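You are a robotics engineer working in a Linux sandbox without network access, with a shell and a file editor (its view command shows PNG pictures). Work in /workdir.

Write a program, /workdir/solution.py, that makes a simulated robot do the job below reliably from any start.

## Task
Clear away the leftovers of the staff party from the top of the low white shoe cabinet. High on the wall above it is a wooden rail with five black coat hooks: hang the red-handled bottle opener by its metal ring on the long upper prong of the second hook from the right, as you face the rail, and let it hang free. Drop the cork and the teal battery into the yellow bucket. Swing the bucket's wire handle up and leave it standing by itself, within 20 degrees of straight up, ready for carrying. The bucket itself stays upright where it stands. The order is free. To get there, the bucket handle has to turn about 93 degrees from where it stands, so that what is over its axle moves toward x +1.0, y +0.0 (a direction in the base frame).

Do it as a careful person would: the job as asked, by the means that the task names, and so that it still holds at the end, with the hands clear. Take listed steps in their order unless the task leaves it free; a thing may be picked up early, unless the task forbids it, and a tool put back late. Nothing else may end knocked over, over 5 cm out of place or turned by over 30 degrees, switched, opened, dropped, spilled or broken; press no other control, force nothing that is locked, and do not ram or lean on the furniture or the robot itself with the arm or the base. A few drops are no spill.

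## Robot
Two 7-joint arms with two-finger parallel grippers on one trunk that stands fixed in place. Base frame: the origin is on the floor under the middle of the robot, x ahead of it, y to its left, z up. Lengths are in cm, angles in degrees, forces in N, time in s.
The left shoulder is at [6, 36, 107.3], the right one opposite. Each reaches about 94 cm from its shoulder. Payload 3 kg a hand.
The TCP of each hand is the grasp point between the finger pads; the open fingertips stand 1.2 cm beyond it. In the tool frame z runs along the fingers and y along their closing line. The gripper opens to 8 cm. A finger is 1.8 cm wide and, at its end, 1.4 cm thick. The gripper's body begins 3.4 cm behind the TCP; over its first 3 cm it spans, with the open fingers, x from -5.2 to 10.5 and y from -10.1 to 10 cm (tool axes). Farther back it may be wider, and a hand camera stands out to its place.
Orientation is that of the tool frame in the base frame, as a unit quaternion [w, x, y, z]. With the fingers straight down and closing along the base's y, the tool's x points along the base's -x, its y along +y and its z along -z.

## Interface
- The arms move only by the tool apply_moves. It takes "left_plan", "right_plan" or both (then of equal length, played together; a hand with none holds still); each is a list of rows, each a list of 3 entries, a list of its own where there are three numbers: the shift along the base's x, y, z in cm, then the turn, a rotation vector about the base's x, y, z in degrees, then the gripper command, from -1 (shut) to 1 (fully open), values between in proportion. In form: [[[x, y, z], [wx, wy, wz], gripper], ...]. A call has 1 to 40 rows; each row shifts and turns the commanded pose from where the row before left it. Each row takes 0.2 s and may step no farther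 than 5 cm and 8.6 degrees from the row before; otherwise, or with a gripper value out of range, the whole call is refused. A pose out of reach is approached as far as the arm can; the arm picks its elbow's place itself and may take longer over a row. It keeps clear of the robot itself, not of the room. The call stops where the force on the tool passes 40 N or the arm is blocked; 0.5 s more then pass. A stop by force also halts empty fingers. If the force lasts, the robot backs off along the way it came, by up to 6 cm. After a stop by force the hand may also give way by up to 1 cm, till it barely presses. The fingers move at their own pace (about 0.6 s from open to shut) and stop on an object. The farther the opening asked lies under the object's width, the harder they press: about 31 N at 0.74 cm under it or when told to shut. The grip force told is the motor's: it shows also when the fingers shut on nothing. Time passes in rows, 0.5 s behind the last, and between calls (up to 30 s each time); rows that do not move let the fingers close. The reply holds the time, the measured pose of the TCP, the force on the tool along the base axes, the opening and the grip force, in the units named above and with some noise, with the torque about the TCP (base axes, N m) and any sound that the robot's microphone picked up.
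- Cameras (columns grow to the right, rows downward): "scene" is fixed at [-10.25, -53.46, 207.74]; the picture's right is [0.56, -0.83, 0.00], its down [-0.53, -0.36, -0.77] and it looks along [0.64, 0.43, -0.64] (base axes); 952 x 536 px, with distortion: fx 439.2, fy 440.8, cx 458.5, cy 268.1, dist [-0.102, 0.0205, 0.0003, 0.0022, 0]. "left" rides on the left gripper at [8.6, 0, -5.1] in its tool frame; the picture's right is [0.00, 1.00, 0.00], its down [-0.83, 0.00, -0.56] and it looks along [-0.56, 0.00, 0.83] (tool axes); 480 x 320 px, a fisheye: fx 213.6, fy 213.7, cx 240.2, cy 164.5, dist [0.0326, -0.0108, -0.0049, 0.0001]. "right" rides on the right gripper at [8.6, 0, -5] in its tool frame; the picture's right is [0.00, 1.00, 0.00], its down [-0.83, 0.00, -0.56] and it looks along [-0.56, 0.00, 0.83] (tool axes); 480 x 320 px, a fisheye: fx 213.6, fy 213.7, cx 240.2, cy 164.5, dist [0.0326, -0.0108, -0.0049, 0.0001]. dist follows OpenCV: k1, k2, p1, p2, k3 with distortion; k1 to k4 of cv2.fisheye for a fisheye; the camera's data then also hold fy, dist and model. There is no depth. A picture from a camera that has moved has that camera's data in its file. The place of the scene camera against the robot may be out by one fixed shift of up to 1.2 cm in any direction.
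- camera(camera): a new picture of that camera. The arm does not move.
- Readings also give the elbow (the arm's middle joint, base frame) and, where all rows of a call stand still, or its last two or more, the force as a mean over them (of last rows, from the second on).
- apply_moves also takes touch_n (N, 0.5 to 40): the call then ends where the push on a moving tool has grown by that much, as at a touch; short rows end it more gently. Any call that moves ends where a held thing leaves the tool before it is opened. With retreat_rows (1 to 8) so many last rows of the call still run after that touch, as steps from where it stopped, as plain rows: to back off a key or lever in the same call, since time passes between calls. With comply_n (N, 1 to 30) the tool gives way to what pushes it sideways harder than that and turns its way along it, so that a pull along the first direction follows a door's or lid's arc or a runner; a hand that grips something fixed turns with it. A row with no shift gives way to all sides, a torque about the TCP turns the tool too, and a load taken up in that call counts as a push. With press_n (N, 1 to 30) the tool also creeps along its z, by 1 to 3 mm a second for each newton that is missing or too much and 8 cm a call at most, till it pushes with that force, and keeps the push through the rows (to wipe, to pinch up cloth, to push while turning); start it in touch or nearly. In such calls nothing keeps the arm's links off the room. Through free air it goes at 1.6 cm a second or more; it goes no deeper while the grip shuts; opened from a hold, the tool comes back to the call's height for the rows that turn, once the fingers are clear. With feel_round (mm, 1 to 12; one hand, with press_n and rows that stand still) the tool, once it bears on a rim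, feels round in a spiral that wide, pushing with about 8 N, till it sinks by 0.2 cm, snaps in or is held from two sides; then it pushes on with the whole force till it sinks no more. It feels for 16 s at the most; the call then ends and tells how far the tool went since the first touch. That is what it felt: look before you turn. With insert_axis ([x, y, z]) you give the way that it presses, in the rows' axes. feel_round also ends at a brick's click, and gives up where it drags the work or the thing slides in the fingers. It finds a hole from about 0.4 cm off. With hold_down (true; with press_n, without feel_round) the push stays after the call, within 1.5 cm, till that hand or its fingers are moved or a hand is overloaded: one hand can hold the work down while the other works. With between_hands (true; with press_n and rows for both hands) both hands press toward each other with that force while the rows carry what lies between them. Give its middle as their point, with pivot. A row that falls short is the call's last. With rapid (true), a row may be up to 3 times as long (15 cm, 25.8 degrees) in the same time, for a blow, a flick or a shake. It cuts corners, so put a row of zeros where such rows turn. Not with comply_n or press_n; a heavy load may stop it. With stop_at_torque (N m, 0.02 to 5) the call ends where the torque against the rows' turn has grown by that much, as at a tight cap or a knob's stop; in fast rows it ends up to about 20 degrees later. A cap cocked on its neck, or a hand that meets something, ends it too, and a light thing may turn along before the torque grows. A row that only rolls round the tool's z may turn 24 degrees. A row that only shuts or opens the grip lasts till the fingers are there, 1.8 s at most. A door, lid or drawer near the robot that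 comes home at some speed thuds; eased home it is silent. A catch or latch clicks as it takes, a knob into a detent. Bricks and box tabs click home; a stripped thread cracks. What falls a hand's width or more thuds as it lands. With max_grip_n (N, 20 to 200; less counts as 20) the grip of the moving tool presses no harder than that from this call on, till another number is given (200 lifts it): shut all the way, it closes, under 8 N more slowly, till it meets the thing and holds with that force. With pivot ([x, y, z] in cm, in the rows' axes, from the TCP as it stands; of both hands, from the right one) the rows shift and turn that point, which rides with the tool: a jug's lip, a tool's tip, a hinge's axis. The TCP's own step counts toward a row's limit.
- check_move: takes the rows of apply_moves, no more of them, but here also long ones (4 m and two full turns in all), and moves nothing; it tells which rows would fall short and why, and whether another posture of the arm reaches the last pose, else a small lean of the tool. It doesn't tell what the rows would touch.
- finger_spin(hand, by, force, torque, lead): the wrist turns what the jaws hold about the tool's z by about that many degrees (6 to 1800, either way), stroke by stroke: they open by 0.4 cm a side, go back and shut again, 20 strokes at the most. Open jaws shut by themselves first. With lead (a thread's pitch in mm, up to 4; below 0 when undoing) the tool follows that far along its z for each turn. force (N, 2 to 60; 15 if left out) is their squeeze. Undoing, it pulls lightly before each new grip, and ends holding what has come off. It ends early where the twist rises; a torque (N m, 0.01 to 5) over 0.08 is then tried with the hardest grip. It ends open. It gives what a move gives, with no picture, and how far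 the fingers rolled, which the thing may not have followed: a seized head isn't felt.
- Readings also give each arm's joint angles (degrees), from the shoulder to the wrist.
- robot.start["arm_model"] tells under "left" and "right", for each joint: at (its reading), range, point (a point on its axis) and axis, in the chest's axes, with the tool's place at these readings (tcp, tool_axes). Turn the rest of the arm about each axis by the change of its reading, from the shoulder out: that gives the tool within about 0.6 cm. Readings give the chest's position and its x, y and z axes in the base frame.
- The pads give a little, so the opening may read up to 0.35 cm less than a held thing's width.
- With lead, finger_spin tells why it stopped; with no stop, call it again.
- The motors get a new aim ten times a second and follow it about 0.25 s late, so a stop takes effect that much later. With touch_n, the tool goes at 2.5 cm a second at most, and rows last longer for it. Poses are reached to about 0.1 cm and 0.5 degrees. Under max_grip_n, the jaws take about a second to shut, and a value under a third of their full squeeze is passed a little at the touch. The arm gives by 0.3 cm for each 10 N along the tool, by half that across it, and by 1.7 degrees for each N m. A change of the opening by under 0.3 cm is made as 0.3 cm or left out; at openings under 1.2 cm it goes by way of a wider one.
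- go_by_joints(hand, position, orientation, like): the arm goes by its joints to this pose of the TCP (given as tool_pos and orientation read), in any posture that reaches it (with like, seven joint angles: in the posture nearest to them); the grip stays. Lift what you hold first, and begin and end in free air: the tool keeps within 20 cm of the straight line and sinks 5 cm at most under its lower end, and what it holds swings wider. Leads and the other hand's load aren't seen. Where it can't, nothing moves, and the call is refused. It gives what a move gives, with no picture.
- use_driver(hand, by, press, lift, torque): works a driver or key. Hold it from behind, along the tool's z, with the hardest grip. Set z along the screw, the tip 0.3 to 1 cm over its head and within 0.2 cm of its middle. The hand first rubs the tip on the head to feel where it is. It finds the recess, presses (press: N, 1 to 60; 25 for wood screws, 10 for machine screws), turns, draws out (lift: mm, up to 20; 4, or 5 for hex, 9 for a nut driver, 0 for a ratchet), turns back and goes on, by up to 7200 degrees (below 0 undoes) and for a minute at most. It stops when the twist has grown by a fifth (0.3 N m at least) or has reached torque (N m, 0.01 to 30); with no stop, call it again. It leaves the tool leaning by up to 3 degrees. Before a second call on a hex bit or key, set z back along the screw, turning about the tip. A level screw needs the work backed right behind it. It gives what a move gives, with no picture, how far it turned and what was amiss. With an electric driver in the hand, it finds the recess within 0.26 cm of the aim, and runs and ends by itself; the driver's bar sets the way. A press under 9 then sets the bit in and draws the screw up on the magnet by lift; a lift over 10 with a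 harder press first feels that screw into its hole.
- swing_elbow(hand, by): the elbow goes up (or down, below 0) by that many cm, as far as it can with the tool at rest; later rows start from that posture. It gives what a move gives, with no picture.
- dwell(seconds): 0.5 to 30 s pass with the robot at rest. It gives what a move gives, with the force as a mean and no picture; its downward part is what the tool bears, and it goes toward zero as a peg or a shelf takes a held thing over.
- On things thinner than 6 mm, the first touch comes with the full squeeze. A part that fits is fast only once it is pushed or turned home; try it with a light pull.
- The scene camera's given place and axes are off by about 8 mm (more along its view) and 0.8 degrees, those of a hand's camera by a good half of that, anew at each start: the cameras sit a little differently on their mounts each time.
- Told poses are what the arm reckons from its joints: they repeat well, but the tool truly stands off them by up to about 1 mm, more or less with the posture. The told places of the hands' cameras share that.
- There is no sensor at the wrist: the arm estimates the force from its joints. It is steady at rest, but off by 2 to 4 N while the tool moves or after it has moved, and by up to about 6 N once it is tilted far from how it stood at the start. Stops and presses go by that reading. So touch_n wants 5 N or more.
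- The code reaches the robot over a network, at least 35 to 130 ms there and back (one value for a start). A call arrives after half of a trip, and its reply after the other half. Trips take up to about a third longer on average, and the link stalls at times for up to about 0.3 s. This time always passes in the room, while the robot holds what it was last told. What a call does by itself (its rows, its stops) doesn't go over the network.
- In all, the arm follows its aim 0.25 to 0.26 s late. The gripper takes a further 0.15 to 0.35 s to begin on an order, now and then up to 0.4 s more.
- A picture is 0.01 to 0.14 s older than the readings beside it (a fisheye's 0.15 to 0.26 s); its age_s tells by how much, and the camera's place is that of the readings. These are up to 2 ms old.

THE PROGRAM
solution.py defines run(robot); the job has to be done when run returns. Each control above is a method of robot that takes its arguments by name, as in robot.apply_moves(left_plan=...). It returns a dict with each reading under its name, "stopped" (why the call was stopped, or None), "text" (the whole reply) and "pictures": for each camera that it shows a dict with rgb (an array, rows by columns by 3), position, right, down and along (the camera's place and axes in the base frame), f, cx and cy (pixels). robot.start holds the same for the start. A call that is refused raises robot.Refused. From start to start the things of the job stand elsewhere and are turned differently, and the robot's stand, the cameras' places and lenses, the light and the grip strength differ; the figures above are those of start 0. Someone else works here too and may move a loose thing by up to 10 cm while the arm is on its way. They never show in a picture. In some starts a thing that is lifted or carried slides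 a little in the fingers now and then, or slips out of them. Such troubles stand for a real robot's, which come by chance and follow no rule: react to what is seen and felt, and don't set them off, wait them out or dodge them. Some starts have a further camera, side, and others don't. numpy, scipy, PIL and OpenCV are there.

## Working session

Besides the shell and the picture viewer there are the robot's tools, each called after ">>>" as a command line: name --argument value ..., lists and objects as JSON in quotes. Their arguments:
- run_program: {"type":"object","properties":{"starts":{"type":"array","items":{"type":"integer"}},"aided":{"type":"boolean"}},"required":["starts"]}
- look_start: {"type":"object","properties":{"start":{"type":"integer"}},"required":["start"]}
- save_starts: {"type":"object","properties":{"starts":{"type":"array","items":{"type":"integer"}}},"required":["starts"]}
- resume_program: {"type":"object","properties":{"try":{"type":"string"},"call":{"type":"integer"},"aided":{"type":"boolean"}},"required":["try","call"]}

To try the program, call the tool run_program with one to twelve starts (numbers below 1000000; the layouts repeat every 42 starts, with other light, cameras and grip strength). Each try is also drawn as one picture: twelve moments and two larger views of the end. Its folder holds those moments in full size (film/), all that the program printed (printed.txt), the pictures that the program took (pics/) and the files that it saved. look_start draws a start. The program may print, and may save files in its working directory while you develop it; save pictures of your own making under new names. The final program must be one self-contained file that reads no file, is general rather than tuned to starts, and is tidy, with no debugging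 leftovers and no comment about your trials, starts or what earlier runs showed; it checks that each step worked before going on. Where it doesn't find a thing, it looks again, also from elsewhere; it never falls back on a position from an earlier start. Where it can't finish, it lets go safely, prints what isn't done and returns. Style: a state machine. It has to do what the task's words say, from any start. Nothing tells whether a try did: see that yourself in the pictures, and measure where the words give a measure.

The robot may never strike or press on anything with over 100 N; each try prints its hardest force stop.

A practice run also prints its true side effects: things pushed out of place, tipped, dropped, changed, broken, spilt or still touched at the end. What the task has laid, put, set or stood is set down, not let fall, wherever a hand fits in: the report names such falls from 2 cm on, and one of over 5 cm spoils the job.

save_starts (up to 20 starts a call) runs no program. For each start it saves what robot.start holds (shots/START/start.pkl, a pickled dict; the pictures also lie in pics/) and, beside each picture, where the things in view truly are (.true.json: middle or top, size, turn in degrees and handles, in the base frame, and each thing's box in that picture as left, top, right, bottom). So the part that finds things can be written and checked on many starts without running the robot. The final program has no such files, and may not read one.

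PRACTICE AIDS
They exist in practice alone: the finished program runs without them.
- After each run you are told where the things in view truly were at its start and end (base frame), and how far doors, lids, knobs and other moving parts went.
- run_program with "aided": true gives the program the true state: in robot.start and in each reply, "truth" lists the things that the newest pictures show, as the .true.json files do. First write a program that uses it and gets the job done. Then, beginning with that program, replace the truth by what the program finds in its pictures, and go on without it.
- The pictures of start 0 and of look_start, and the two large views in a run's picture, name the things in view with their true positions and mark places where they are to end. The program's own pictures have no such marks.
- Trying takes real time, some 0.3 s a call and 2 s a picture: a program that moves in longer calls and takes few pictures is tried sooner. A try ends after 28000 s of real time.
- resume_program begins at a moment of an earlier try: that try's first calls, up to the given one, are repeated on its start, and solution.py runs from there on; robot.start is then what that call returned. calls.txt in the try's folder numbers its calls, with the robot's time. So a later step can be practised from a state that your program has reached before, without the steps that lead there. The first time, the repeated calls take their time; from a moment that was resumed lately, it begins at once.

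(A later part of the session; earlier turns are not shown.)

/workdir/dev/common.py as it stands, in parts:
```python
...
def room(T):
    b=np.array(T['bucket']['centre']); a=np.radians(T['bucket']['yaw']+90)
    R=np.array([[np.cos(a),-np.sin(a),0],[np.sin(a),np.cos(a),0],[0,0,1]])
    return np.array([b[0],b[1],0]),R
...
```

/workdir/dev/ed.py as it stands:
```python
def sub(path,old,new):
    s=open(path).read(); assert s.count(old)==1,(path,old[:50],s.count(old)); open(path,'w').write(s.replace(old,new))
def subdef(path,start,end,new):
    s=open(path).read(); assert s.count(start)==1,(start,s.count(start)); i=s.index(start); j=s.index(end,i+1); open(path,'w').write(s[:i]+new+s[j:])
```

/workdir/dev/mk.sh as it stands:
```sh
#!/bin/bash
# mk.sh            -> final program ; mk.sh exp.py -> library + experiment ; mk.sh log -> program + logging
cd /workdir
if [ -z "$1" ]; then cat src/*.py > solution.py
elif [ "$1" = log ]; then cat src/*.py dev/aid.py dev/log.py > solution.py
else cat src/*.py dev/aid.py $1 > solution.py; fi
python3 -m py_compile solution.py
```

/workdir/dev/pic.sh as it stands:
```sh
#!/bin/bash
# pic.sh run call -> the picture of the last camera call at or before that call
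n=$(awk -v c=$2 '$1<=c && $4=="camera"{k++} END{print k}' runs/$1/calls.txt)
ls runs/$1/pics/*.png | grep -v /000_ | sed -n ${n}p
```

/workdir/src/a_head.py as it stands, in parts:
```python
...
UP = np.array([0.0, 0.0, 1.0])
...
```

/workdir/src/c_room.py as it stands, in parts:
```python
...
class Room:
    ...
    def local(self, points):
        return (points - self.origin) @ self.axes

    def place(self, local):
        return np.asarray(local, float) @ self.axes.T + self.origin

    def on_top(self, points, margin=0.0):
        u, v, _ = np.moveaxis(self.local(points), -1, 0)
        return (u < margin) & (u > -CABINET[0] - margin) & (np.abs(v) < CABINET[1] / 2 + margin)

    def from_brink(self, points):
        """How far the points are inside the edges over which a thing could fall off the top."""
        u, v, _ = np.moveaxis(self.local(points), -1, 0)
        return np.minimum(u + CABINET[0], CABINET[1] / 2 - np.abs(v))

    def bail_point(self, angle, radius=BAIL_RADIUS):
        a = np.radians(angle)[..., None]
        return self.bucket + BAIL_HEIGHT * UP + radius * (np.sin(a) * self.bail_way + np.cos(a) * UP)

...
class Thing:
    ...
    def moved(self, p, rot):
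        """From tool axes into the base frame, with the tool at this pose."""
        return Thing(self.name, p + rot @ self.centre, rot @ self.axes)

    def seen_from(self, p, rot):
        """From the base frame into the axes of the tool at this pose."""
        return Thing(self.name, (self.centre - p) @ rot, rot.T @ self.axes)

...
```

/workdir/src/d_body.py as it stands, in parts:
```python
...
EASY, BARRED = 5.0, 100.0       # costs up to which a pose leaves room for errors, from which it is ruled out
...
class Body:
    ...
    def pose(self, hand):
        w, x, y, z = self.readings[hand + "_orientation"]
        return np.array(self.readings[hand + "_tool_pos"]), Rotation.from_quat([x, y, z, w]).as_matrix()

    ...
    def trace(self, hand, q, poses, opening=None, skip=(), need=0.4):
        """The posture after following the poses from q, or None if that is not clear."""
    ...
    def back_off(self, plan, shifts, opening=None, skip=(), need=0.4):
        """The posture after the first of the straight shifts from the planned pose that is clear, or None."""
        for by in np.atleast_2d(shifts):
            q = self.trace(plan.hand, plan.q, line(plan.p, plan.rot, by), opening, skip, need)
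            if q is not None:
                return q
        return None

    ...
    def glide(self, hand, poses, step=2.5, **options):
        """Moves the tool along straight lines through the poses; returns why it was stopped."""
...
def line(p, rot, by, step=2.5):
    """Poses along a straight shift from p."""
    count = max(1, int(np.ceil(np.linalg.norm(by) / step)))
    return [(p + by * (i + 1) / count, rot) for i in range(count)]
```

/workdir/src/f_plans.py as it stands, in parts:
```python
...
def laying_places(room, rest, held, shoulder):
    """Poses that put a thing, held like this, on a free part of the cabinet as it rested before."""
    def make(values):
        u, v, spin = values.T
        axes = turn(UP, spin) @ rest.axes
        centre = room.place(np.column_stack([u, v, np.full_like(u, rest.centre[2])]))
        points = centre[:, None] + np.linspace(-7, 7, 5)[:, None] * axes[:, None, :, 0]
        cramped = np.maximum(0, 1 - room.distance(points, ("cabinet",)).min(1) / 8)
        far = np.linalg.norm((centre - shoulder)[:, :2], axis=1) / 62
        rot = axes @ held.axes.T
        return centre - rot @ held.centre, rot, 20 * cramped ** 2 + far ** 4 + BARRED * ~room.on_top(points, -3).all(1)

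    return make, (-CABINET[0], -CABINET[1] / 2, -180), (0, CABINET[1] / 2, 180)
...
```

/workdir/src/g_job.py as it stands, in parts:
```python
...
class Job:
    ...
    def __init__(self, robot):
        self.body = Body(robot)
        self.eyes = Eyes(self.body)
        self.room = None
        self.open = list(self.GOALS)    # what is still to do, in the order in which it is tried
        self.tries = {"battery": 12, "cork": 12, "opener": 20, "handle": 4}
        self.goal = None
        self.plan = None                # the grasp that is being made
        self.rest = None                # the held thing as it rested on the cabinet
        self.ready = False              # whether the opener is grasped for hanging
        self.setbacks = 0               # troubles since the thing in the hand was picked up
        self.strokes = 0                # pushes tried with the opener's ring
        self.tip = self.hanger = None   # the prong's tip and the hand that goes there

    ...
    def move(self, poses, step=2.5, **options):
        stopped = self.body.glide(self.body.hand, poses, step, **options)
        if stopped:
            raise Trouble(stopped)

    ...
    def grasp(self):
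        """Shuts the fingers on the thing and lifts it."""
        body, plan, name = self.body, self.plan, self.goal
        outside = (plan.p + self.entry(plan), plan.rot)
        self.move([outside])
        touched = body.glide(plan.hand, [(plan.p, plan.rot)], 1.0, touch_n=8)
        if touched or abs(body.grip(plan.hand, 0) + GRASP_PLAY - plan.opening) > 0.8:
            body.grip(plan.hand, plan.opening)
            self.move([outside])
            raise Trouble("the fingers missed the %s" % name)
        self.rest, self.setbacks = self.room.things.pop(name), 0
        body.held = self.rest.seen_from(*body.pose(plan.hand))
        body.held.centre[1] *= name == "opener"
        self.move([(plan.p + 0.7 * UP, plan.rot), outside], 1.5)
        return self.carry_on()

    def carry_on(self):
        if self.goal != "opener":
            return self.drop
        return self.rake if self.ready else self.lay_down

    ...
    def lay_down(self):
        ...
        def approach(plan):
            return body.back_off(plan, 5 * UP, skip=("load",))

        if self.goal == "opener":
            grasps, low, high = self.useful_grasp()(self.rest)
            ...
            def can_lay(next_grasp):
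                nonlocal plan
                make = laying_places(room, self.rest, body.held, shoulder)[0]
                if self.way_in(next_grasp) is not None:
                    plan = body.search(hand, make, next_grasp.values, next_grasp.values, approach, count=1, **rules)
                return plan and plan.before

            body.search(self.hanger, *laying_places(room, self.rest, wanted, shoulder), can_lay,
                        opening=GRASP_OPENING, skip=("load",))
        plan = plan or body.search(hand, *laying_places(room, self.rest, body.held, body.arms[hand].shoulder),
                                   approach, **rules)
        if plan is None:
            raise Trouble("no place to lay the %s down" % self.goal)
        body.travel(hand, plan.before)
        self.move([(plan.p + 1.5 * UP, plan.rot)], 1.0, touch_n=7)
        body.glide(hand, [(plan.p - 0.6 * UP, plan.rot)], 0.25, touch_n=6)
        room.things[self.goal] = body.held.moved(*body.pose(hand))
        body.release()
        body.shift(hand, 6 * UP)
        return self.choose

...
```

```bash
cd /workdir; cut -c1-150 runs/021_start162/log.txt | grep -v "bucket 1\|bucket 2" | uniq | grep -v "see battery\|see cork" | sed -n '/find_hook/,$p' | head -100
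```

```text
[45|74s|cpu 11] find_hook opener right
      tip [ -7.84 -13.85 170.05] [ 71.6   -4.04 170.05] right
[63|101s|cpu 14] locate opener right
      see opener 1 [71.7  -6.26 50.83] [-0.84 -0.53 -0.07]
      see opener 2 [71.78 -6.26 50.83] [-0.85 -0.53 -0.07]
[73|115s|cpu 16] reach opener right
      plan opener_grasps right None
      plan opener_grasps right ('6.0', [-0.4, -0.0, -19.5, -0.9, 0.8], [23, 94, 3, 55, 3, 12, -12])
      plan opener_grasps left None
      see opener 1 [66.71 -7.6  50.83] [-0.85 -0.52 -0.07]
      plan opener_grasps right None
      plan opener_grasps right ('3.6', [-0.3, -0.0, -6.4, -2.5, 0.8], [27, 88, -2, 62, 6, 24, -10])
      plan opener_grasps left None
      see opener 1 [66.72 -7.62 50.83] [-0.85 -0.52 -0.07]
[81|126s|cpu 19] grasp opener right
      grip 2.11
[85|133s|cpu 19] lay_down opener right
      plan laying_places right ('3.1', [-26.0, -27.5, 57.3], [48, 82, -13, 78, -23, 57, -28])
      stop: stopped in row 9 (right hand): the force on the tool changed by as muc [ 53.49 -15.24  51.73] [0.1 1.  0.7]
[91|144s|cpu 20] locate opener right
      see opener 1 [ 53.33 -17.82  50.83] [ 0.   -1.   -0.07]
      see opener 2 [ 53.39 -17.75  50.83] [ 0.   -1.   -0.07]
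[98|153s|cpu 21] reach opener right
      plan opener_grasps right ('3.5', [-1.0, 0.0, 47.1, -4.6, 0.6], [48, 82, -13, 78, -24, 57, -28])
      see opener 1 [ 53.38 -17.86  50.83] [-0.01 -1.   -0.07]
[103|159s|cpu 22] grasp opener right
      grip 2.2
[107|167s|cpu 22] rake opener right
      plan cylinder_grasps right None
      plan raking_poses right ('4.5', [-91.1, 95.0, 53.0, 82.3, -1.1, 0.7], [32, 88, 6, 50, 91, 17, -169])
      held [5.62 0.11 8.23] was [5.79 0.02 8.11] None
[130|208s|cpu 27] rake opener right
      plan cylinder_grasps right None
      plan raking_poses right ('5.4', [-91.3, 118.0, 23.7, -0.8, -1.9, 0.6], [32, 90, -4, 65, -20, -10, -150])
      held [ 4.57 -0.02  9.07] was [5.62 0.11 8.23] None
[151|248s|cpu 35] rake opener right
      plan cylinder_grasps right None
      plan raking_poses right ('4.8', [-96.9, 112.1, 33.1, 8.4, -1.6, 1.1], [28, 82, 0, 72, -12, -1, -145])
      held [ 5.12 -0.02  8.55] was [ 4.57 -0.02  9.07] None
[168|276s|cpu 38] rake opener right
      plan cylinder_grasps right None
      plan raking_poses right ('5.1', [-95.0, 106.4, 28.0, -5.0, -1.6, 0.6], [36, 82, -11, 77, -10, -5, -142])
      held [4.75 0.01 8.71] was [ 5.12 -0.02  8.55] None
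[183|302s|cpu 42] rake opener right
      plan cylinder_grasps right ('11.0', [-180.0, -4.3, -40.3, 0.4, 0.8], [21, 99, -6, 40, -69, 13, 87])
      plan raking_poses right ('5.9', [-96.5, 105.7, 37.1, -0.8, -1.5, 0.8], [29, 77, -5, 81, 0, 1, -156])
      held [4.78 0.   8.81] was [4.75 0.01 8.71] None
[200|331s|cpu 47] rake opener right
      plan cylinder_grasps right ('8.1', [180.0, -4.1, -39.5, 1.1, 0.8], [27, 98, -25, 49, -45, 2, 81])
      plan raking_poses right ('8.3', [-95.3, 49.7, 64.8, 76.1, -1.7, 1.5], [34, 80, -15, 80, -5, -17, -15])
      held [ 4.76 -0.04  8.76] was [4.78 0.   8.81] None
[216|359s|cpu 52] rake opener right
      plan cylinder_grasps right ('5.5', [180.0, 0.7, -39.3, 1.2, 0.5], [28, 98, -20, 60, 10, -11, 28])
[216|359s|cpu 54] lay_down opener right
      plan laying_places right None
      plan laying_places right ('3.8', [-20.6, -19.5, 64.2], [46, 77, -7, 92, -106, 44, -1])
      stop: stopped in row 9 (right hand): the force on the tool changed by as muc [54.75 -7.6  51.85] [-0.8  2.2  2.1]
[222|374s|cpu 56] locate battery right
      see opener 2 [58.39 -9.57 50.83] [ 0.94 -0.34 -0.07]
[230|384s|cpu 58] reach battery right
      plan cylinder_grasps right ('5.4', [180.0, -3.7, -39.5, 1.2, 0.5], [11, 94, -3, 48, -94, 8, 102])
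      plan cylinder_grasps left None
[235|392s|cpu 60] grasp battery right
      grip 2.51
[239|400s|cpu 60] drop battery right
      plan dropping_places right ('2.3', [38.6, -3.6, 26.9, -180.0, 1.2, 1.5], [53, 75, -10, 56, 16, 23, -179])
      stop: stopped (right hand): the held thing left the tool; the commanded pose [ 69.26 -12.47  62.73] [-1.3  1.6  0.1]
drop: stopped (right hand): the held thing left the tool; the commanded pose is now the measured one
[240|403s|cpu 61] recover battery right
[242|408s|cpu 61] locate battery right
      see opener 2 [58.48 -9.4  50.83] [ 0.89 -0.45 -0.07]
[250|418s|cpu 63] reach battery right
      plan cylinder_grasps right ('3.5', [145.4, -0.1, -21.6, 0.9, 0.6], [22, 91, -2, 60, 17, 7, -18])
      plan cylinder_grasps left None
      plan cylinder_grasps right None
      plan cylinder_grasps left None
[254|426s|cpu 65] grasp battery right
      grip 2.49
[258|434s|cpu 65] drop battery right
      plan dropping_places right ('1.8', [33.7, -7.6, 30.4, 124.4, 1.0, 1.8], [54, 78, -11, 53, 21, 20, -175])
[268|452s|cpu 67] check_bucket battery right
[271|455s|cpu 67] locate opener right
      see opener 1 [58.69 -9.53 50.83] [ 0.89 -0.45 -0.07]
      see opener 2 [58.67 -9.54 50.83] [ 0.89 -0.45 -0.07]
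[280|469s|cpu 69] reach opener right
      plan opener_grasps right ('3.6', [-1.0, -0.0, 34.0, -4.6, 0.7], [68, 84, -35, 98, -37, -1, -52])
      see opener 1 [58.78 -9.49 50.83] [ 0.89 -0.45 -0.07]
[286|478s|cpu 70] grasp opener right
      grip 2.18
      stop: stopped in row 6 (right hand): the held thing left the tool; the comma [51.81 -6.12 56.69] [-0.1  1.6 -0.6]
grasp: stopped in row 6 (right hand): the held thing left the tool; the commanded pose is now the measured one
[290|486s|cpu 70] recover opener right
[292|490s|cpu 70] locate opener right
      see opener 1 [57.5  -8.6  50.83] [ 0.9  -0.42 -0.07]
      see opener 2 [57.48 -8.57 50.83] [ 0.91 -0.42 -0.07]
[298|499s|cpu 72] reach opener right
      plan opener_grasps right ('3.6', [-1.0, -0.0, 33.9, -4.6, 0.7], [70, 84, -35, 99, -41, -2, -48])
      see opener 1 [57.57 -8.51 50.83] [ 0.9  -0.42 -0.07]
[303|505s|cpu 73] grasp opener right
      grip 2.18
```

```bash
cd /workdir; cut -c1-150 runs/021_start120/log.txt | grep -v "bucket 1\|bucket 2" | uniq | grep -v "see battery\|see cork" | sed -n '/rake opener/,/check_bucket/p' | head -80;  cut -c1-150 runs/021_start204/log.txt | grep "^\[\|held" | tail -32 | head -24
```

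```text
[105|170s|cpu 20] rake opener right
      plan cylinder_grasps right None
      plan raking_poses right ('4.0', [-93.7, 103.8, 52.1, 82.6, -1.1, 1.4], [32, 89, 4, 49, 87, 22, -169])
      held [5.3  0.05 8.27] was [ 5.6  -0.1   8.16] None
[128|212s|cpu 25] rake opener right
      plan cylinder_grasps right None
      plan raking_poses right ('5.9', [-94.3, 125.0, 26.7, 13.0, -1.6, 0.6], [11, 94, 26, 60, -28, 4, -163])
      held [5.   0.11 8.11] was [5.3  0.05 8.27] None
[149|246s|cpu 30] rake opener right
      plan cylinder_grasps right None
      plan raking_poses right ('5.0', [-94.0, 112.2, 24.9, 0.3, -1.6, 0.5], [30, 89, -3, 67, -15, -10, -145])
      held [3.78 0.01 8.85] was [5.   0.11 8.11] None
[169|282s|cpu 35] rake opener right
      plan cylinder_grasps right None
      plan raking_poses right ('4.7', [-93.1, 107.7, 39.0, 23.9, -0.9, 1.0], [18, 83, 12, 74, 1, -8, -151])
      held [3.22 0.06 8.78] was [3.78 0.01 8.85] None
[187|312s|cpu 39] rake opener right
      plan cylinder_grasps right None
      plan raking_poses right ('5.1', [-96.2, 106.4, 33.6, -4.0, -1.5, 1.5], [38, 84, -13, 78, 7, -14, -152])
      held [2.26 0.07 9.66] was [3.22 0.06 8.78] None
[204|342s|cpu 43] rake opener right
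      plan cylinder_grasps right ('8.2', [180.0, -4.5, -39.5, 1.1, 0.8], [26, 98, -22, 46, -49, 4, 82])
      plan raking_poses right ('6.5', [-97.2, 102.0, 43.5, 4.9, -1.2, 0.8], [26, 77, -11, 80, -40, -7, -106])
      held [1.63 0.02 9.34] was [2.26 0.07 9.66] None
[220|370s|cpu 49] rake opener right
      plan cylinder_grasps right ('7.3', [0.1, 1.3, 61.5, 1.2, 0.6], [15, 93, 2, 51, -149, 29, -23])
[220|370s|cpu 50] lay_down opener right
      plan laying_places right None
lay_down: no place to lay the opener down
[220|370s|cpu 53] recover opener right
[221|376s|cpu 53] rake opener right
      plan cylinder_grasps right ('7.0', [180.0, -2.5, -39.4, 1.2, 0.6], [25, 98, -27, 51, -46, -3, 82])
[221|376s|cpu 54] lay_down opener right
      plan laying_places right None
lay_down: no place to lay the opener down
[221|376s|cpu 57] recover opener right
[222|384s|cpu 57] rake opener right
      plan cylinder_grasps right ('7.0', [-180.0, -5.3, -39.6, 1.3, 0.6], [12, 96, 0, 46, -89, 11, 95])
[222|384s|cpu 58] lay_down opener right
      plan laying_places right None
lay_down: no place to lay the opener down
[222|384s|cpu 62] recover opener right
[223|391s|cpu 62] rake opener right
      plan cylinder_grasps right ('7.3', [179.5, -1.6, -39.3, 0.9, 0.7], [26, 97, -27, 52, -46, -4, 84])
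[223|391s|cpu 63] lay_down opener right
      plan laying_places right None
lay_down: no place to lay the opener down
[223|391s|cpu 66] recover opener right
[224|397s|cpu 66] lay_down opener right
      plan laying_places right None
lay_down: no place to lay the opener down
[224|397s|cpu 69] recover opener right
[225|403s|cpu 69] lay_down opener right
      plan laying_places right None
lay_down: no place to lay the opener down
[225|403s|cpu 71] recover opener right
[226|408s|cpu 71] let_go opener right
      stop: stopped in row 28 (right hand): the force on the tool changed by as mu [ 68.18 -21.5   51.77] [0.  2.1 1.6]
[229|417s|cpu 71] locate battery right
      see opener 2 [ 70.73 -24.34  50.83] [ 0.64 -0.77 -0.07]
[236|427s|cpu 73] reach battery right
      plan cylinder_grasps right ('8.3', [-0.1, 3.8, 60.6, 1.2, 0.7], [15, 93, 2, 51, -146, 29, -28])
      plan cylinder_grasps left None
[241|436s|cpu 75] grasp battery right
      grip 2.51
[245|444s|cpu 75] drop battery right
      plan dropping_places right ('2.0', [47.0, -4.1, 25.8, -180.0, 1.2, 1.1], [49, 74, -4, 55, 16, 26, -190])
[255|463s|cpu 76] check_bucket battery right
[274|494s|cpu 80] rake opener right
[274|494s|cpu 80] hang opener right
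      plan threading_poses right ('1.2', [-0.5, 49.5, 1.3], [46, 8, -16, 66, -58, 35, -123])
      held [ 7.44 -0.01  6.56] was [ 7.37 -0.03  6.75] None
      stop: stopped in row 6 (right hand): the force on the tool changed by as muc [ 66.42  -3.81 159.58] [-2.4  5.8 -3. ]
[287|518s|cpu 83] check_hook opener right
[292|527s|cpu 83] swing handle right
      bail [-179.53   92.62] None
      plan swings right ('0.6', [27.8, 70.9, -1.5, -0.6], [82, 73, -28, 75, -65, 37, -47])
      grip 0.0
[311|567s|cpu 86] check_handle handle right
      bail [-179.53    0.5 ] None
[78|117s|cpu 18] grasp opener right
[82|125s|cpu 18] lay_down opener right
[88|137s|cpu 19] locate opener right
[95|147s|cpu 21] reach opener right
[104|157s|cpu 22] grasp opener right
[108|165s|cpu 22] rake opener right
      held [ 5.71 -0.06  7.64] was [ 5.53 -0.08  7.71] None
[131|204s|cpu 27] rake opener right
      held [ 5.6  -0.08  7.47] was [ 5.71 -0.06  7.64] None
[150|237s|cpu 31] rake opener right
      held [ 5.47 -0.05  7.75] was [ 5.6  -0.08  7.47] None
[168|266s|cpu 35] rake opener right
      held [ 5.48 -0.05  7.81] was [ 5.47 -0.05  7.75] None
[184|293s|cpu 39] rake opener right
      held [ 5.57 -0.09  7.7 ] was [ 5.48 -0.05  7.81] None
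[199|318s|cpu 43] rake opener right
[199|318s|cpu 45] lay_down opener right
[204|329s|cpu 46] locate battery right
[212|338s|cpu 48] reach battery right
[217|347s|cpu 50] grasp battery right
[221|355s|cpu 50] drop battery right
[231|375s|cpu 51] check_bucket battery right
[234|378s|cpu 52] locate opener right
[243|392s|cpu 54] reach opener right
```

```bash
cd /workdir; cut -c1-150 runs/021_start162/log.txt | grep -v "bucket 1\|bucket 2" | uniq | grep -v "see battery\|see cork" | sed -n '/^\[303/,$p' | head -40; grep "see battery 2" runs/021_start162/log.txt | uniq | tail -14; for c in 285 291 302 308 314 320 326 332; do dev/pic.sh 021_start162 $c; done > /tmp/l;  python3 - <<'E'
from PIL import Image
fs=open('/tmp/l').read().split()
im=Image.new('RGB',(1440,960))
for i,f in enumerate(fs): im.paste(Image.open(f).convert('RGB').resize((480,320)),(480*(i%3),320*(i//3)))
im.save('/tmp/m.png')
E
```

```text
[303|505s|cpu 73] grasp opener right
      grip 2.18
      stop: stopped in row 5 (right hand): the held thing left the tool; the comma [51.05 -5.49 56.02] [-0.7  0.6 -1. ]
grasp: stopped in row 5 (right hand): the held thing left the tool; the commanded pose is now the measured one
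[307|513s|cpu 73] recover opener right
[309|517s|cpu 73] locate opener right
      see opener 1 [56.48 -8.56 50.83] [ 0.93 -0.37 -0.07]
      see opener 2 [56.5  -8.55 50.83] [ 0.93 -0.37 -0.07]
[315|526s|cpu 75] reach opener right
      plan opener_grasps right ('3.7', [-1.0, 0.0, 33.5, -4.6, 0.7], [73, 85, -38, 101, -45, -6, -45])
      see opener 1 [56.56 -8.51 50.83] [ 0.92 -0.37 -0.07]
[320|532s|cpu 76] grasp opener right
      grip 2.18
      stop: stopped in row 6 (right hand): the held thing left the tool; the comma [48.69 -5.4  57.76] [-0.3  1.1  0.1]
grasp: stopped in row 6 (right hand): the held thing left the tool; the commanded pose is now the measured one
[324|540s|cpu 76] recover opener right
[326|544s|cpu 76] locate opener right
      see opener None (1)
[342|568s|cpu 80] check_hook opener right
check_hook: the opener does not show on the hook
[354|587s|cpu 81] recover opener right
[356|591s|cpu 81] locate opener right
      see opener None (1)
[372|614s|cpu 84] check_hook opener right
check_hook: the opener does not show on the hook
[382|630s|cpu 86] recover opener right
[384|634s|cpu 86] locate opener right
      see opener None (1)
[399|655s|cpu 89] check_hook opener right
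check_hook: the opener does not show on the hook
[411|672s|cpu 90] recover opener right
[413|676s|cpu 90] locate opener right
      see opener None (1)
[429|698s|cpu 93] check_hook opener right
check_hook: the opener does not show on the hook
[441|716s|cpu 95] recover opener right
[443|720s|cpu 95] locate opener right
      see opener None (1)
[458|740s|cpu 97] check_hook opener right
check_hook: the opener does not show on the hook
      see battery 2 [77.37  6.81 52.4 ] [0. 0. 1.]
      see battery 2 [77.81  6.63 52.4 ] [0. 0. 1.]
      see battery 2 [78.12  6.99 52.4 ] [0. 0. 1.]
      see battery 2 [77.64  6.81 52.4 ] [0. 0. 1.]
      see battery 2 [77.82  6.93 52.4 ] [0. 0. 1.]
      see battery 2 [77.5   6.74 52.4 ] [0. 0. 1.]
      see battery 2 [78.7   3.23 52.4 ] [0. 0. 1.]
      see battery 2 [78.66 -1.08 52.4 ] [0. 0. 1.]
      see battery 2 [78.73 -4.95 52.4 ] [0. 0. 1.]
      see battery 2 [78.74 -9.17 52.4 ] [0. 0. 1.]
      see battery 2 [ 78.71 -13.48  52.4 ] [0. 0. 1.]
      see battery 2 [ 78.24 -18.08  52.4 ] [0. 0. 1.]
      see battery 2 [ 78.26 -18.09  52.4 ] [0. 0. 1.]
      see battery 2 [ 74.63 -11.59  51.3 ] [0.91 0.4  0.  ]
```

View /tmp/m.png

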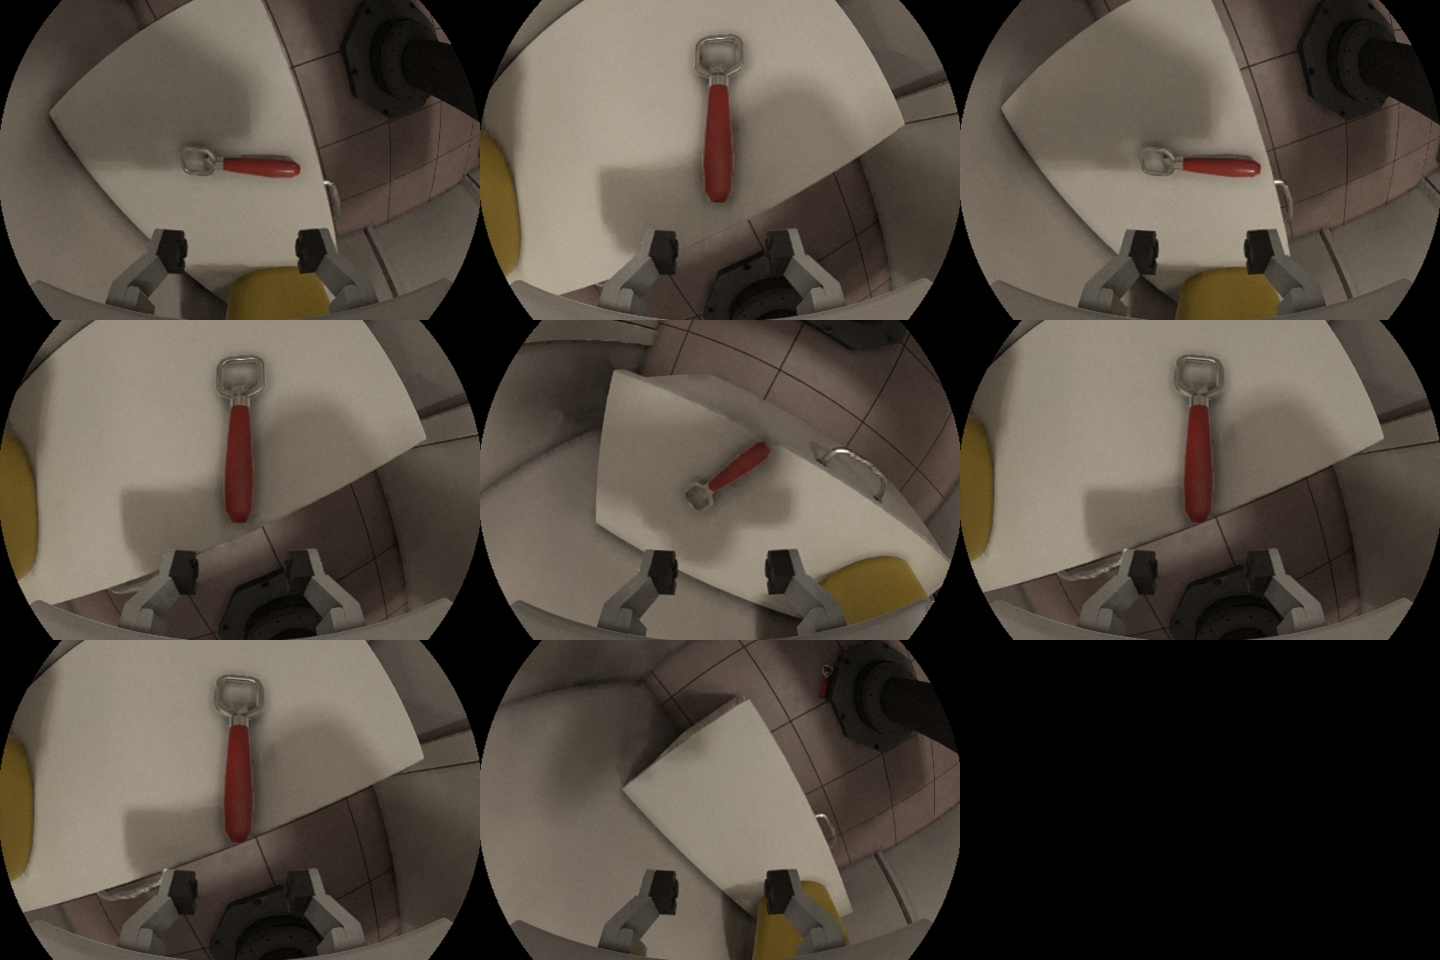

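```bash
cd /workdir; export OMP_NUM_THREADS=1 OPENBLAS_NUM_THREADS=1; grep -h "stop: .*left the tool" runs/0{14,15,16,17,18,19,20,21}*/log.txt | sed 's/.*\[\(.*\)\] \[.*/\1/' | awk '{printf "%s ", $3}'; echo; python3 - <<'E'
import sys; sys.path.insert(0,'dev')
from ed import *
sub('src/c_room.py','''    def bail_point(self''','''    def inward(self, point):
        """A level shift of up to 4 cm from the point toward the part of the top that is far from all edges."""
        u, v, z = self.local(point)
        by = self.place([np.clip(u, -18, -12), np.clip(v, -25, 25), z]) - point
        return by / max(1.0, np.linalg.norm(by) / 4)

    def bail_point(self''')
sub('src/f_plans.py','''        rot = axes @ held.axes.T
        return centre - rot @ held.centre, rot, 20 * cramped ** 2 + far ** 4 + BARRED * ~room.on_top(points, -3).all(1)
''','''        brink = room.from_brink(points).min(1)
        cost = 20 * cramped ** 2 + far ** 4 + np.maximum(0, 3 - brink / 3) ** 2 + BARRED * (brink < 3)
        rot = axes @ held.axes.T
        return centre - rot @ held.centre, rot, cost
''')
sub('src/g_job.py','''        body.held = self.rest.seen_from(*body.pose(plan.hand))
        body.held.centre[1] *= name == "opener"
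        self.move([(plan.p + 0.7 * UP, plan.rot), outside], 1.5)
        return self.carry_on()
''','''        body.held = self.gripped = self.rest.seen_from(*body.pose(plan.hand))
        body.held.centre[1] *= name == "opener"
        raised, inward = plan.p + 0.7 * UP, self.room.inward(self.rest.centre)
        lifts = [line(raised, plan.rot, 6 * UP + share * inward) for share in (1, 0.5, 0)]
        clear = [lift[-1] for lift in lifts if body.trace(plan.hand, plan.q, lift, skip=("cabinet",)) is not None]
        self.move([(raised, plan.rot), (clear + [outside])[0]], 1.5)
        return self.carry_on()
''')
sub('src/g_job.py','''        self.rest = None                # the held thing as it rested on the cabinet
''','''        self.rest = None                # the held thing as it rested on the cabinet
        self.gripped = None             # the same in tool axes, before it could slide or swing
''')
sub('src/g_job.py','''            return body.back_off(plan, 5 * UP, skip=("load",))

        if self.goal''','''            return body.back_off(plan, 7 * UP, skip=("load",))

        if self.goal''')
sub('src/g_job.py','make = laying_places(room, self.rest, body.held, shoulder)[0]','make = laying_places(room, self.rest, self.gripped, shoulder)[0]')
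sub('src/g_job.py','''laying_places(room, self.rest, body.held, body.arms[hand].shoulder),
                                   approach''','''laying_places(room, self.rest, self.gripped, body.arms[hand].shoulder),
                                   approach''')
sub('src/g_job.py','''        self.move([(plan.p + 1.5 * UP, plan.rot)], 1.0, touch_n=7)
        body.glide(hand, [(plan.p - 0.6 * UP, plan.rot)], 0.25, touch_n=6)
        room.things[self.goal] = body.held.moved(*body.pose(hand))
''','''        if not body.glide(hand, [(plan.p + 1.5 * UP, plan.rot)], 1.0, touch_n=10):
            body.glide(hand, [(plan.p - 0.6 * UP, plan.rot)], 0.25, touch_n=6)
        room.things[self.goal] = self.gripped.moved(plan.p, plan.rot)
''')
E
cat dev/sw.py | head -30; sed -n '/def lay_down/,/states: the bucket/p' src/g_job.py
```

```text
(right 85.76 56.56 57.43 58.1 58.92 83.84 66.13 56.42 66.25 66.74 67.19 64.25 74.59 64.61 57.37 56.37 65.8 62.73 56.69 56.02 57.76 146.49 56.65 
import sys; sys.path.insert(0,'dev')
from tv import *
def setup(s):
    d,T=load(s); rb=Fake(s,globals()); b=Body(rb); b.room=truth_room(T); return b,T
if __name__=='__main__':
  for s in map(int,sys.argv[1:]):
    b,T=setup(s); room=b.room; room.things={}
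    angles=np.r_[100:-1:-4.0,-1.0]
    for hand in HANDS:
        make,lo,hi=swings(room,100.)
        v=np.random.default_rng(0).uniform(lo,hi,(3000,4)); p,rot,c=make(v); arm=b.arms[hand]
        short=arm.shortfall(p,rot)<0; gap=b.hand_clearance(hand,p,rot,0,('bail',)); ok=np.flatnonzero(short&(gap>0.2))[:400]
        print(s,hand,'reach',short.sum(),'hand ok',(gap>0.2).sum(),'both',len(ok))
        if not len(ok): continue
        i,q=arm.postures(p[ok],rot[ok],arm.home); print('  ik',len(set(i)),len(i))
        if not len(i): continue
        g=b.arm_clearance(hand,q); o=np.argsort(-g)[:5]
        for k in o: print('  ',v[ok[i[k]]].round(),np.degrees(q[k]).round(),g[k].round(1))
    def lay_down(self):
        """Puts the thing back on the cabinet; the opener so that it can be grasped for hanging."""
        body, room, hand = self.body, self.room, self.body.hand
        rules, plan = {"skip": ("load",), "need": 0.4, "want": 1.2}, None

        def approach(plan):
            return body.back_off(plan, 7 * UP, skip=("load",))

        if self.goal == "opener":
            grasps, low, high = self.useful_grasp()(self.rest)
            p, rot, _ = grasps((low + high)[None] / 2)
            wanted = self.rest.seen_from(p[0], rot[0])
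            shoulder = body.arms[self.hanger].shoulder

            def can_lay(next_grasp):
                nonlocal plan
                make = laying_places(room, self.rest, self.gripped, shoulder)[0]
                if self.way_in(next_grasp) is not None:
                    plan = body.search(hand, make, next_grasp.values, next_grasp.values, approach, count=1, **rules)
                return plan and plan.before

            body.search(self.hanger, *laying_places(room, self.rest, wanted, shoulder), can_lay,
                        opening=GRASP_OPENING, skip=("load",))
        plan = plan or body.search(hand, *laying_places(room, self.rest, self.gripped, body.arms[hand].shoulder),
                                   approach, **rules)
        if plan is None:
            raise Trouble("no place to lay the %s down" % self.goal)
        body.travel(hand, plan.before)
        if not body.glide(hand, [(plan.p + 1.5 * UP, plan.rot)], 1.0, touch_n=10):
            body.glide(hand, [(plan.p - 0.6 * UP, plan.rot)], 0.25, touch_n=6)
        room.things[self.goal] = self.gripped.moved(plan.p, plan.rot)
        body.release()
        body.shift(hand, 6 * UP)
        return self.choose

    # -- states: the bucketgrep: runs/015*/log.txt: No such file or directory
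grep: runs/016*/log.txt: No such file or directory
```

```bash
cd /workdir; export OMP_NUM_THREADS=1 OPENBLAS_NUM_THREADS=1; python3 - <<'E'
import sys; sys.path.insert(0,'dev')
from ed import *
sub('src/g_job.py','''        if not body.glide(hand, [(plan.p + 1.5 * UP, plan.rot)], 1.0, touch_n=10):
            body.glide(hand, [(plan.p - 0.6 * UP, plan.rot)], 0.25, touch_n=6)
''','''        body.glide(hand, [(plan.p + 1.5 * UP, plan.rot)], 1.0, touch_n=7)
        body.glide(hand, [(plan.p - 0.6 * UP, plan.rot)], 0.25, touch_n=6)
''')
E
dev/mk.sh log; (timeout 570 python3 dev/sim.py $(seq 0 2 41) > /tmp/s0 2>&1 &  timeout 570 python3 dev/sim.py $(seq 1 2 41) > /tmp/s1 2>&1; wait); cat /tmp/s0 /tmp/s1 | sed 's/cylin.:[-0-9.]* //g; s/dropp.:[0-9.]* //g' | cut -c1-200
```

```text
0 ok 22s openeR:5.7 threaR:1.2 swingR:0.9
2 ok 21s openeR:- openeR:4.3 openeL:4.4 LAY_DOWN layinR:3.5 openeR:3.6 threaR:1.5 swingR:0.6
4 ok 29s openeR:- openeR:- openeL:- DRAG draggR:1.1 openeR:- openeR:3.4 openeL:- LAY_DOWN layinR:3.8 openeR:3.6 threaR:1.5 swingR:0.6
6 ok 26s openeL:- openeL:8.4 openeR:- LAY_DOWN layinL:3.8 openeL:3.7 threaL:1.4 swingL:2.4
8 ok 23s openeL:- openeL:4.9 openeR:- LAY_DOWN layinL:3.5 openeL:3.5 threaL:1.4 swingL:1.0
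10 ok 20s openeR:3.6 threaR:1.5 swingR:0.6
12 ok 28s openeR:- openeR:- openeL:- DRAG draggR:1.2 openeR:- openeR:3.7 openeL:- LAY_DOWN layinR:3.5 openeR:3.6 threaR:1.5 swingR:0.6
14 ok 19s openeR:4.0 threaR:1.5 swingR:0.6
16 ok 38s EyesL:8.5 openeR:- openeR:- openeL:- DRAG draggR:2.0 openeR:- openeR:3.5 openeL:- LAY_DOWN layinR:2.8 openeR:3.6 threaR:1.6 swingR:1.0
18 ok 23s openeR:- openeR:5.1 openeL:- LAY_DOWN layinR:3.5 openeR:3.6 threaR:1.4 swingR:1.0
20 ok 23s openeR:- openeR:- openeL:- DRAG draggR:1.6 openeR:- openeR:3.5 openeL:- LAY_DOWN layinR:3.7 openeR:3.6 threaR:1.4 swingR:0.7
22 ok 21s openeL:4.2 threaL:1.4 swingL:2.3
24 ok 28s openeR:- openeR:8.3 openeL:- LAY_DOWN layinR:4.0 openeR:3.6 threaR:1.5 swingR:0.7
26 ok 23s openeR:- openeR:3.4 openeL:- LAY_DOWN layinR:3.6 openeR:3.6 threaR:1.4 swingR:1.0
28 ok 28s openeR:- openeR:4.8 openeL:- LAY_DOWN layinR:3.6 openeR:3.5 threaR:1.2 swingR:0.6
30 ok 20s openeR:- openeR:3.4 openeL:- LAY_DOWN layinR:3.7 openeR:3.6 threaR:1.4 swingR:0.6
32 ok 21s openeR:- openeR:3.6 openeL:- LAY_DOWN layinR:3.6 openeR:3.5 threaR:1.2 swingR:0.6
34 ok 20s openeL:- openeL:3.5 openeR:- LAY_DOWN layinL:3.5 openeL:3.7 threaL:1.4 swingL:1.0
36 ok 38s PUT_OFF openeR:- openeR:5.9 openeL:- LAY_DOWN layinR:3.6 openeR:3.6 rakinR:4.5 [-2.1 -7.9] rakinR:3.2 [ -3.2 -12.8] rakinR:2.1 [ -6.  -16.9] LAY_DOWN layinR:3.6 openeR:3.5 threaR:1.2 swingR:
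38 ok 20s openeR:4.3 threaR:1.0 swingR:0.8
40 ok 30s PUT_OFF openeL:5.9 rakinL:1.6 [ -8.7 -21.6] LAY_DOWN layinL:3.5 openeL:3.7 threaL:1.4 swingL:1.0
1 ok 21s openeR:- openeR:5.5 openeL:- LAY_DOWN layinR:3.0 openeR:3.5 threaR:1.6 swingR:1.2
3 ok 19s openeR:3.8 threaR:1.4 swingR:1.0
5 ok 23s openeR:- openeR:- openeL:- DRAG draggR:2.1 openeR:- openeR:4.0 openeL:- LAY_DOWN layinR:3.5 openeR:3.6 threaR:1.4 swingR:0.9
7 ok 27s openeR:- openeR:- openeL:- DRAG draggR:1.4 openeR:- openeR:3.5 openeL:- LAY_DOWN layinR:3.5 openeR:3.6 threaR:1.4 swingR:0.9
9 ok 19s openeR:- openeR:4.8 openeL:- LAY_DOWN layinR:3.4 openeR:3.6 threaR:1.4 swingR:0.9
11 ok 15s openeR:3.6 threaR:1.2 swingR:0.9
13 ok 21s openeL:3.7 threaL:1.8 swingL:0.8
15 ok 17s openeR:3.6 threaR:1.2 swingR:1.0
17 ok 23s openeR:- openeR:3.6 openeL:- LAY_DOWN layinR:3.4 openeR:3.6 threaR:1.4 swingR:1.0
19 ok 24s openeR:- openeR:3.4 openeL:- LAY_DOWN layinR:3.5 openeR:3.6 threaR:1.4 swingR:0.9
21 ok 21s openeR:4.1 threaR:1.4 swingR:0.9
23 ok 18s openeL:3.9 threaL:1.4 swingL:1.0
25 ok 29s openeR:- openeR:- openeL:- DRAG draggR:1.8 openeR:- openeR:4.7 openeL:8.0 LAY_DOWN layinR:3.9 openeR:3.5 threaR:1.2 swingR:0.7
27 ok 27s EyesR:- openeL:- openeL:3.6 openeR:- LAY_DOWN layinL:3.4 openeL:3.6 threaL:1.4 swingL:2.3
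29 ok 30s openeR:- openeR:3.5 openeL:- LAY_DOWN layinR:3.4 openeR:3.6 threaR:1.4 swingR:0.9
31 ok 23s openeR:- openeR:4.0 openeL:- LAY_DOWN layinR:3.4 openeR:3.6 threaR:1.4 swingR:0.9
33 ok 21s openeR:4.7 threaR:1.5 swingR:0.6
35 ok 17s openeR:4.1 threaR:1.0 swingR:1.0
37 ok 21s openeR:- openeR:- openeL:- DRAG draggR:6.5 draggL:- openeR:- openeR:5.5 openeL:- LAY_DOWN layinR:3.6 openeR:3.6 threaR:1.4 swingR:1.0
39 ok 19s openeR:5.0 threaR:1.4 swingR:0.6
41 ok 18s openeR:- openeR:4.5 openeL:7.4 LAY_DOWN layinR:3.8 openeR:3.5 threaR:1.2 swingR:0.6
```

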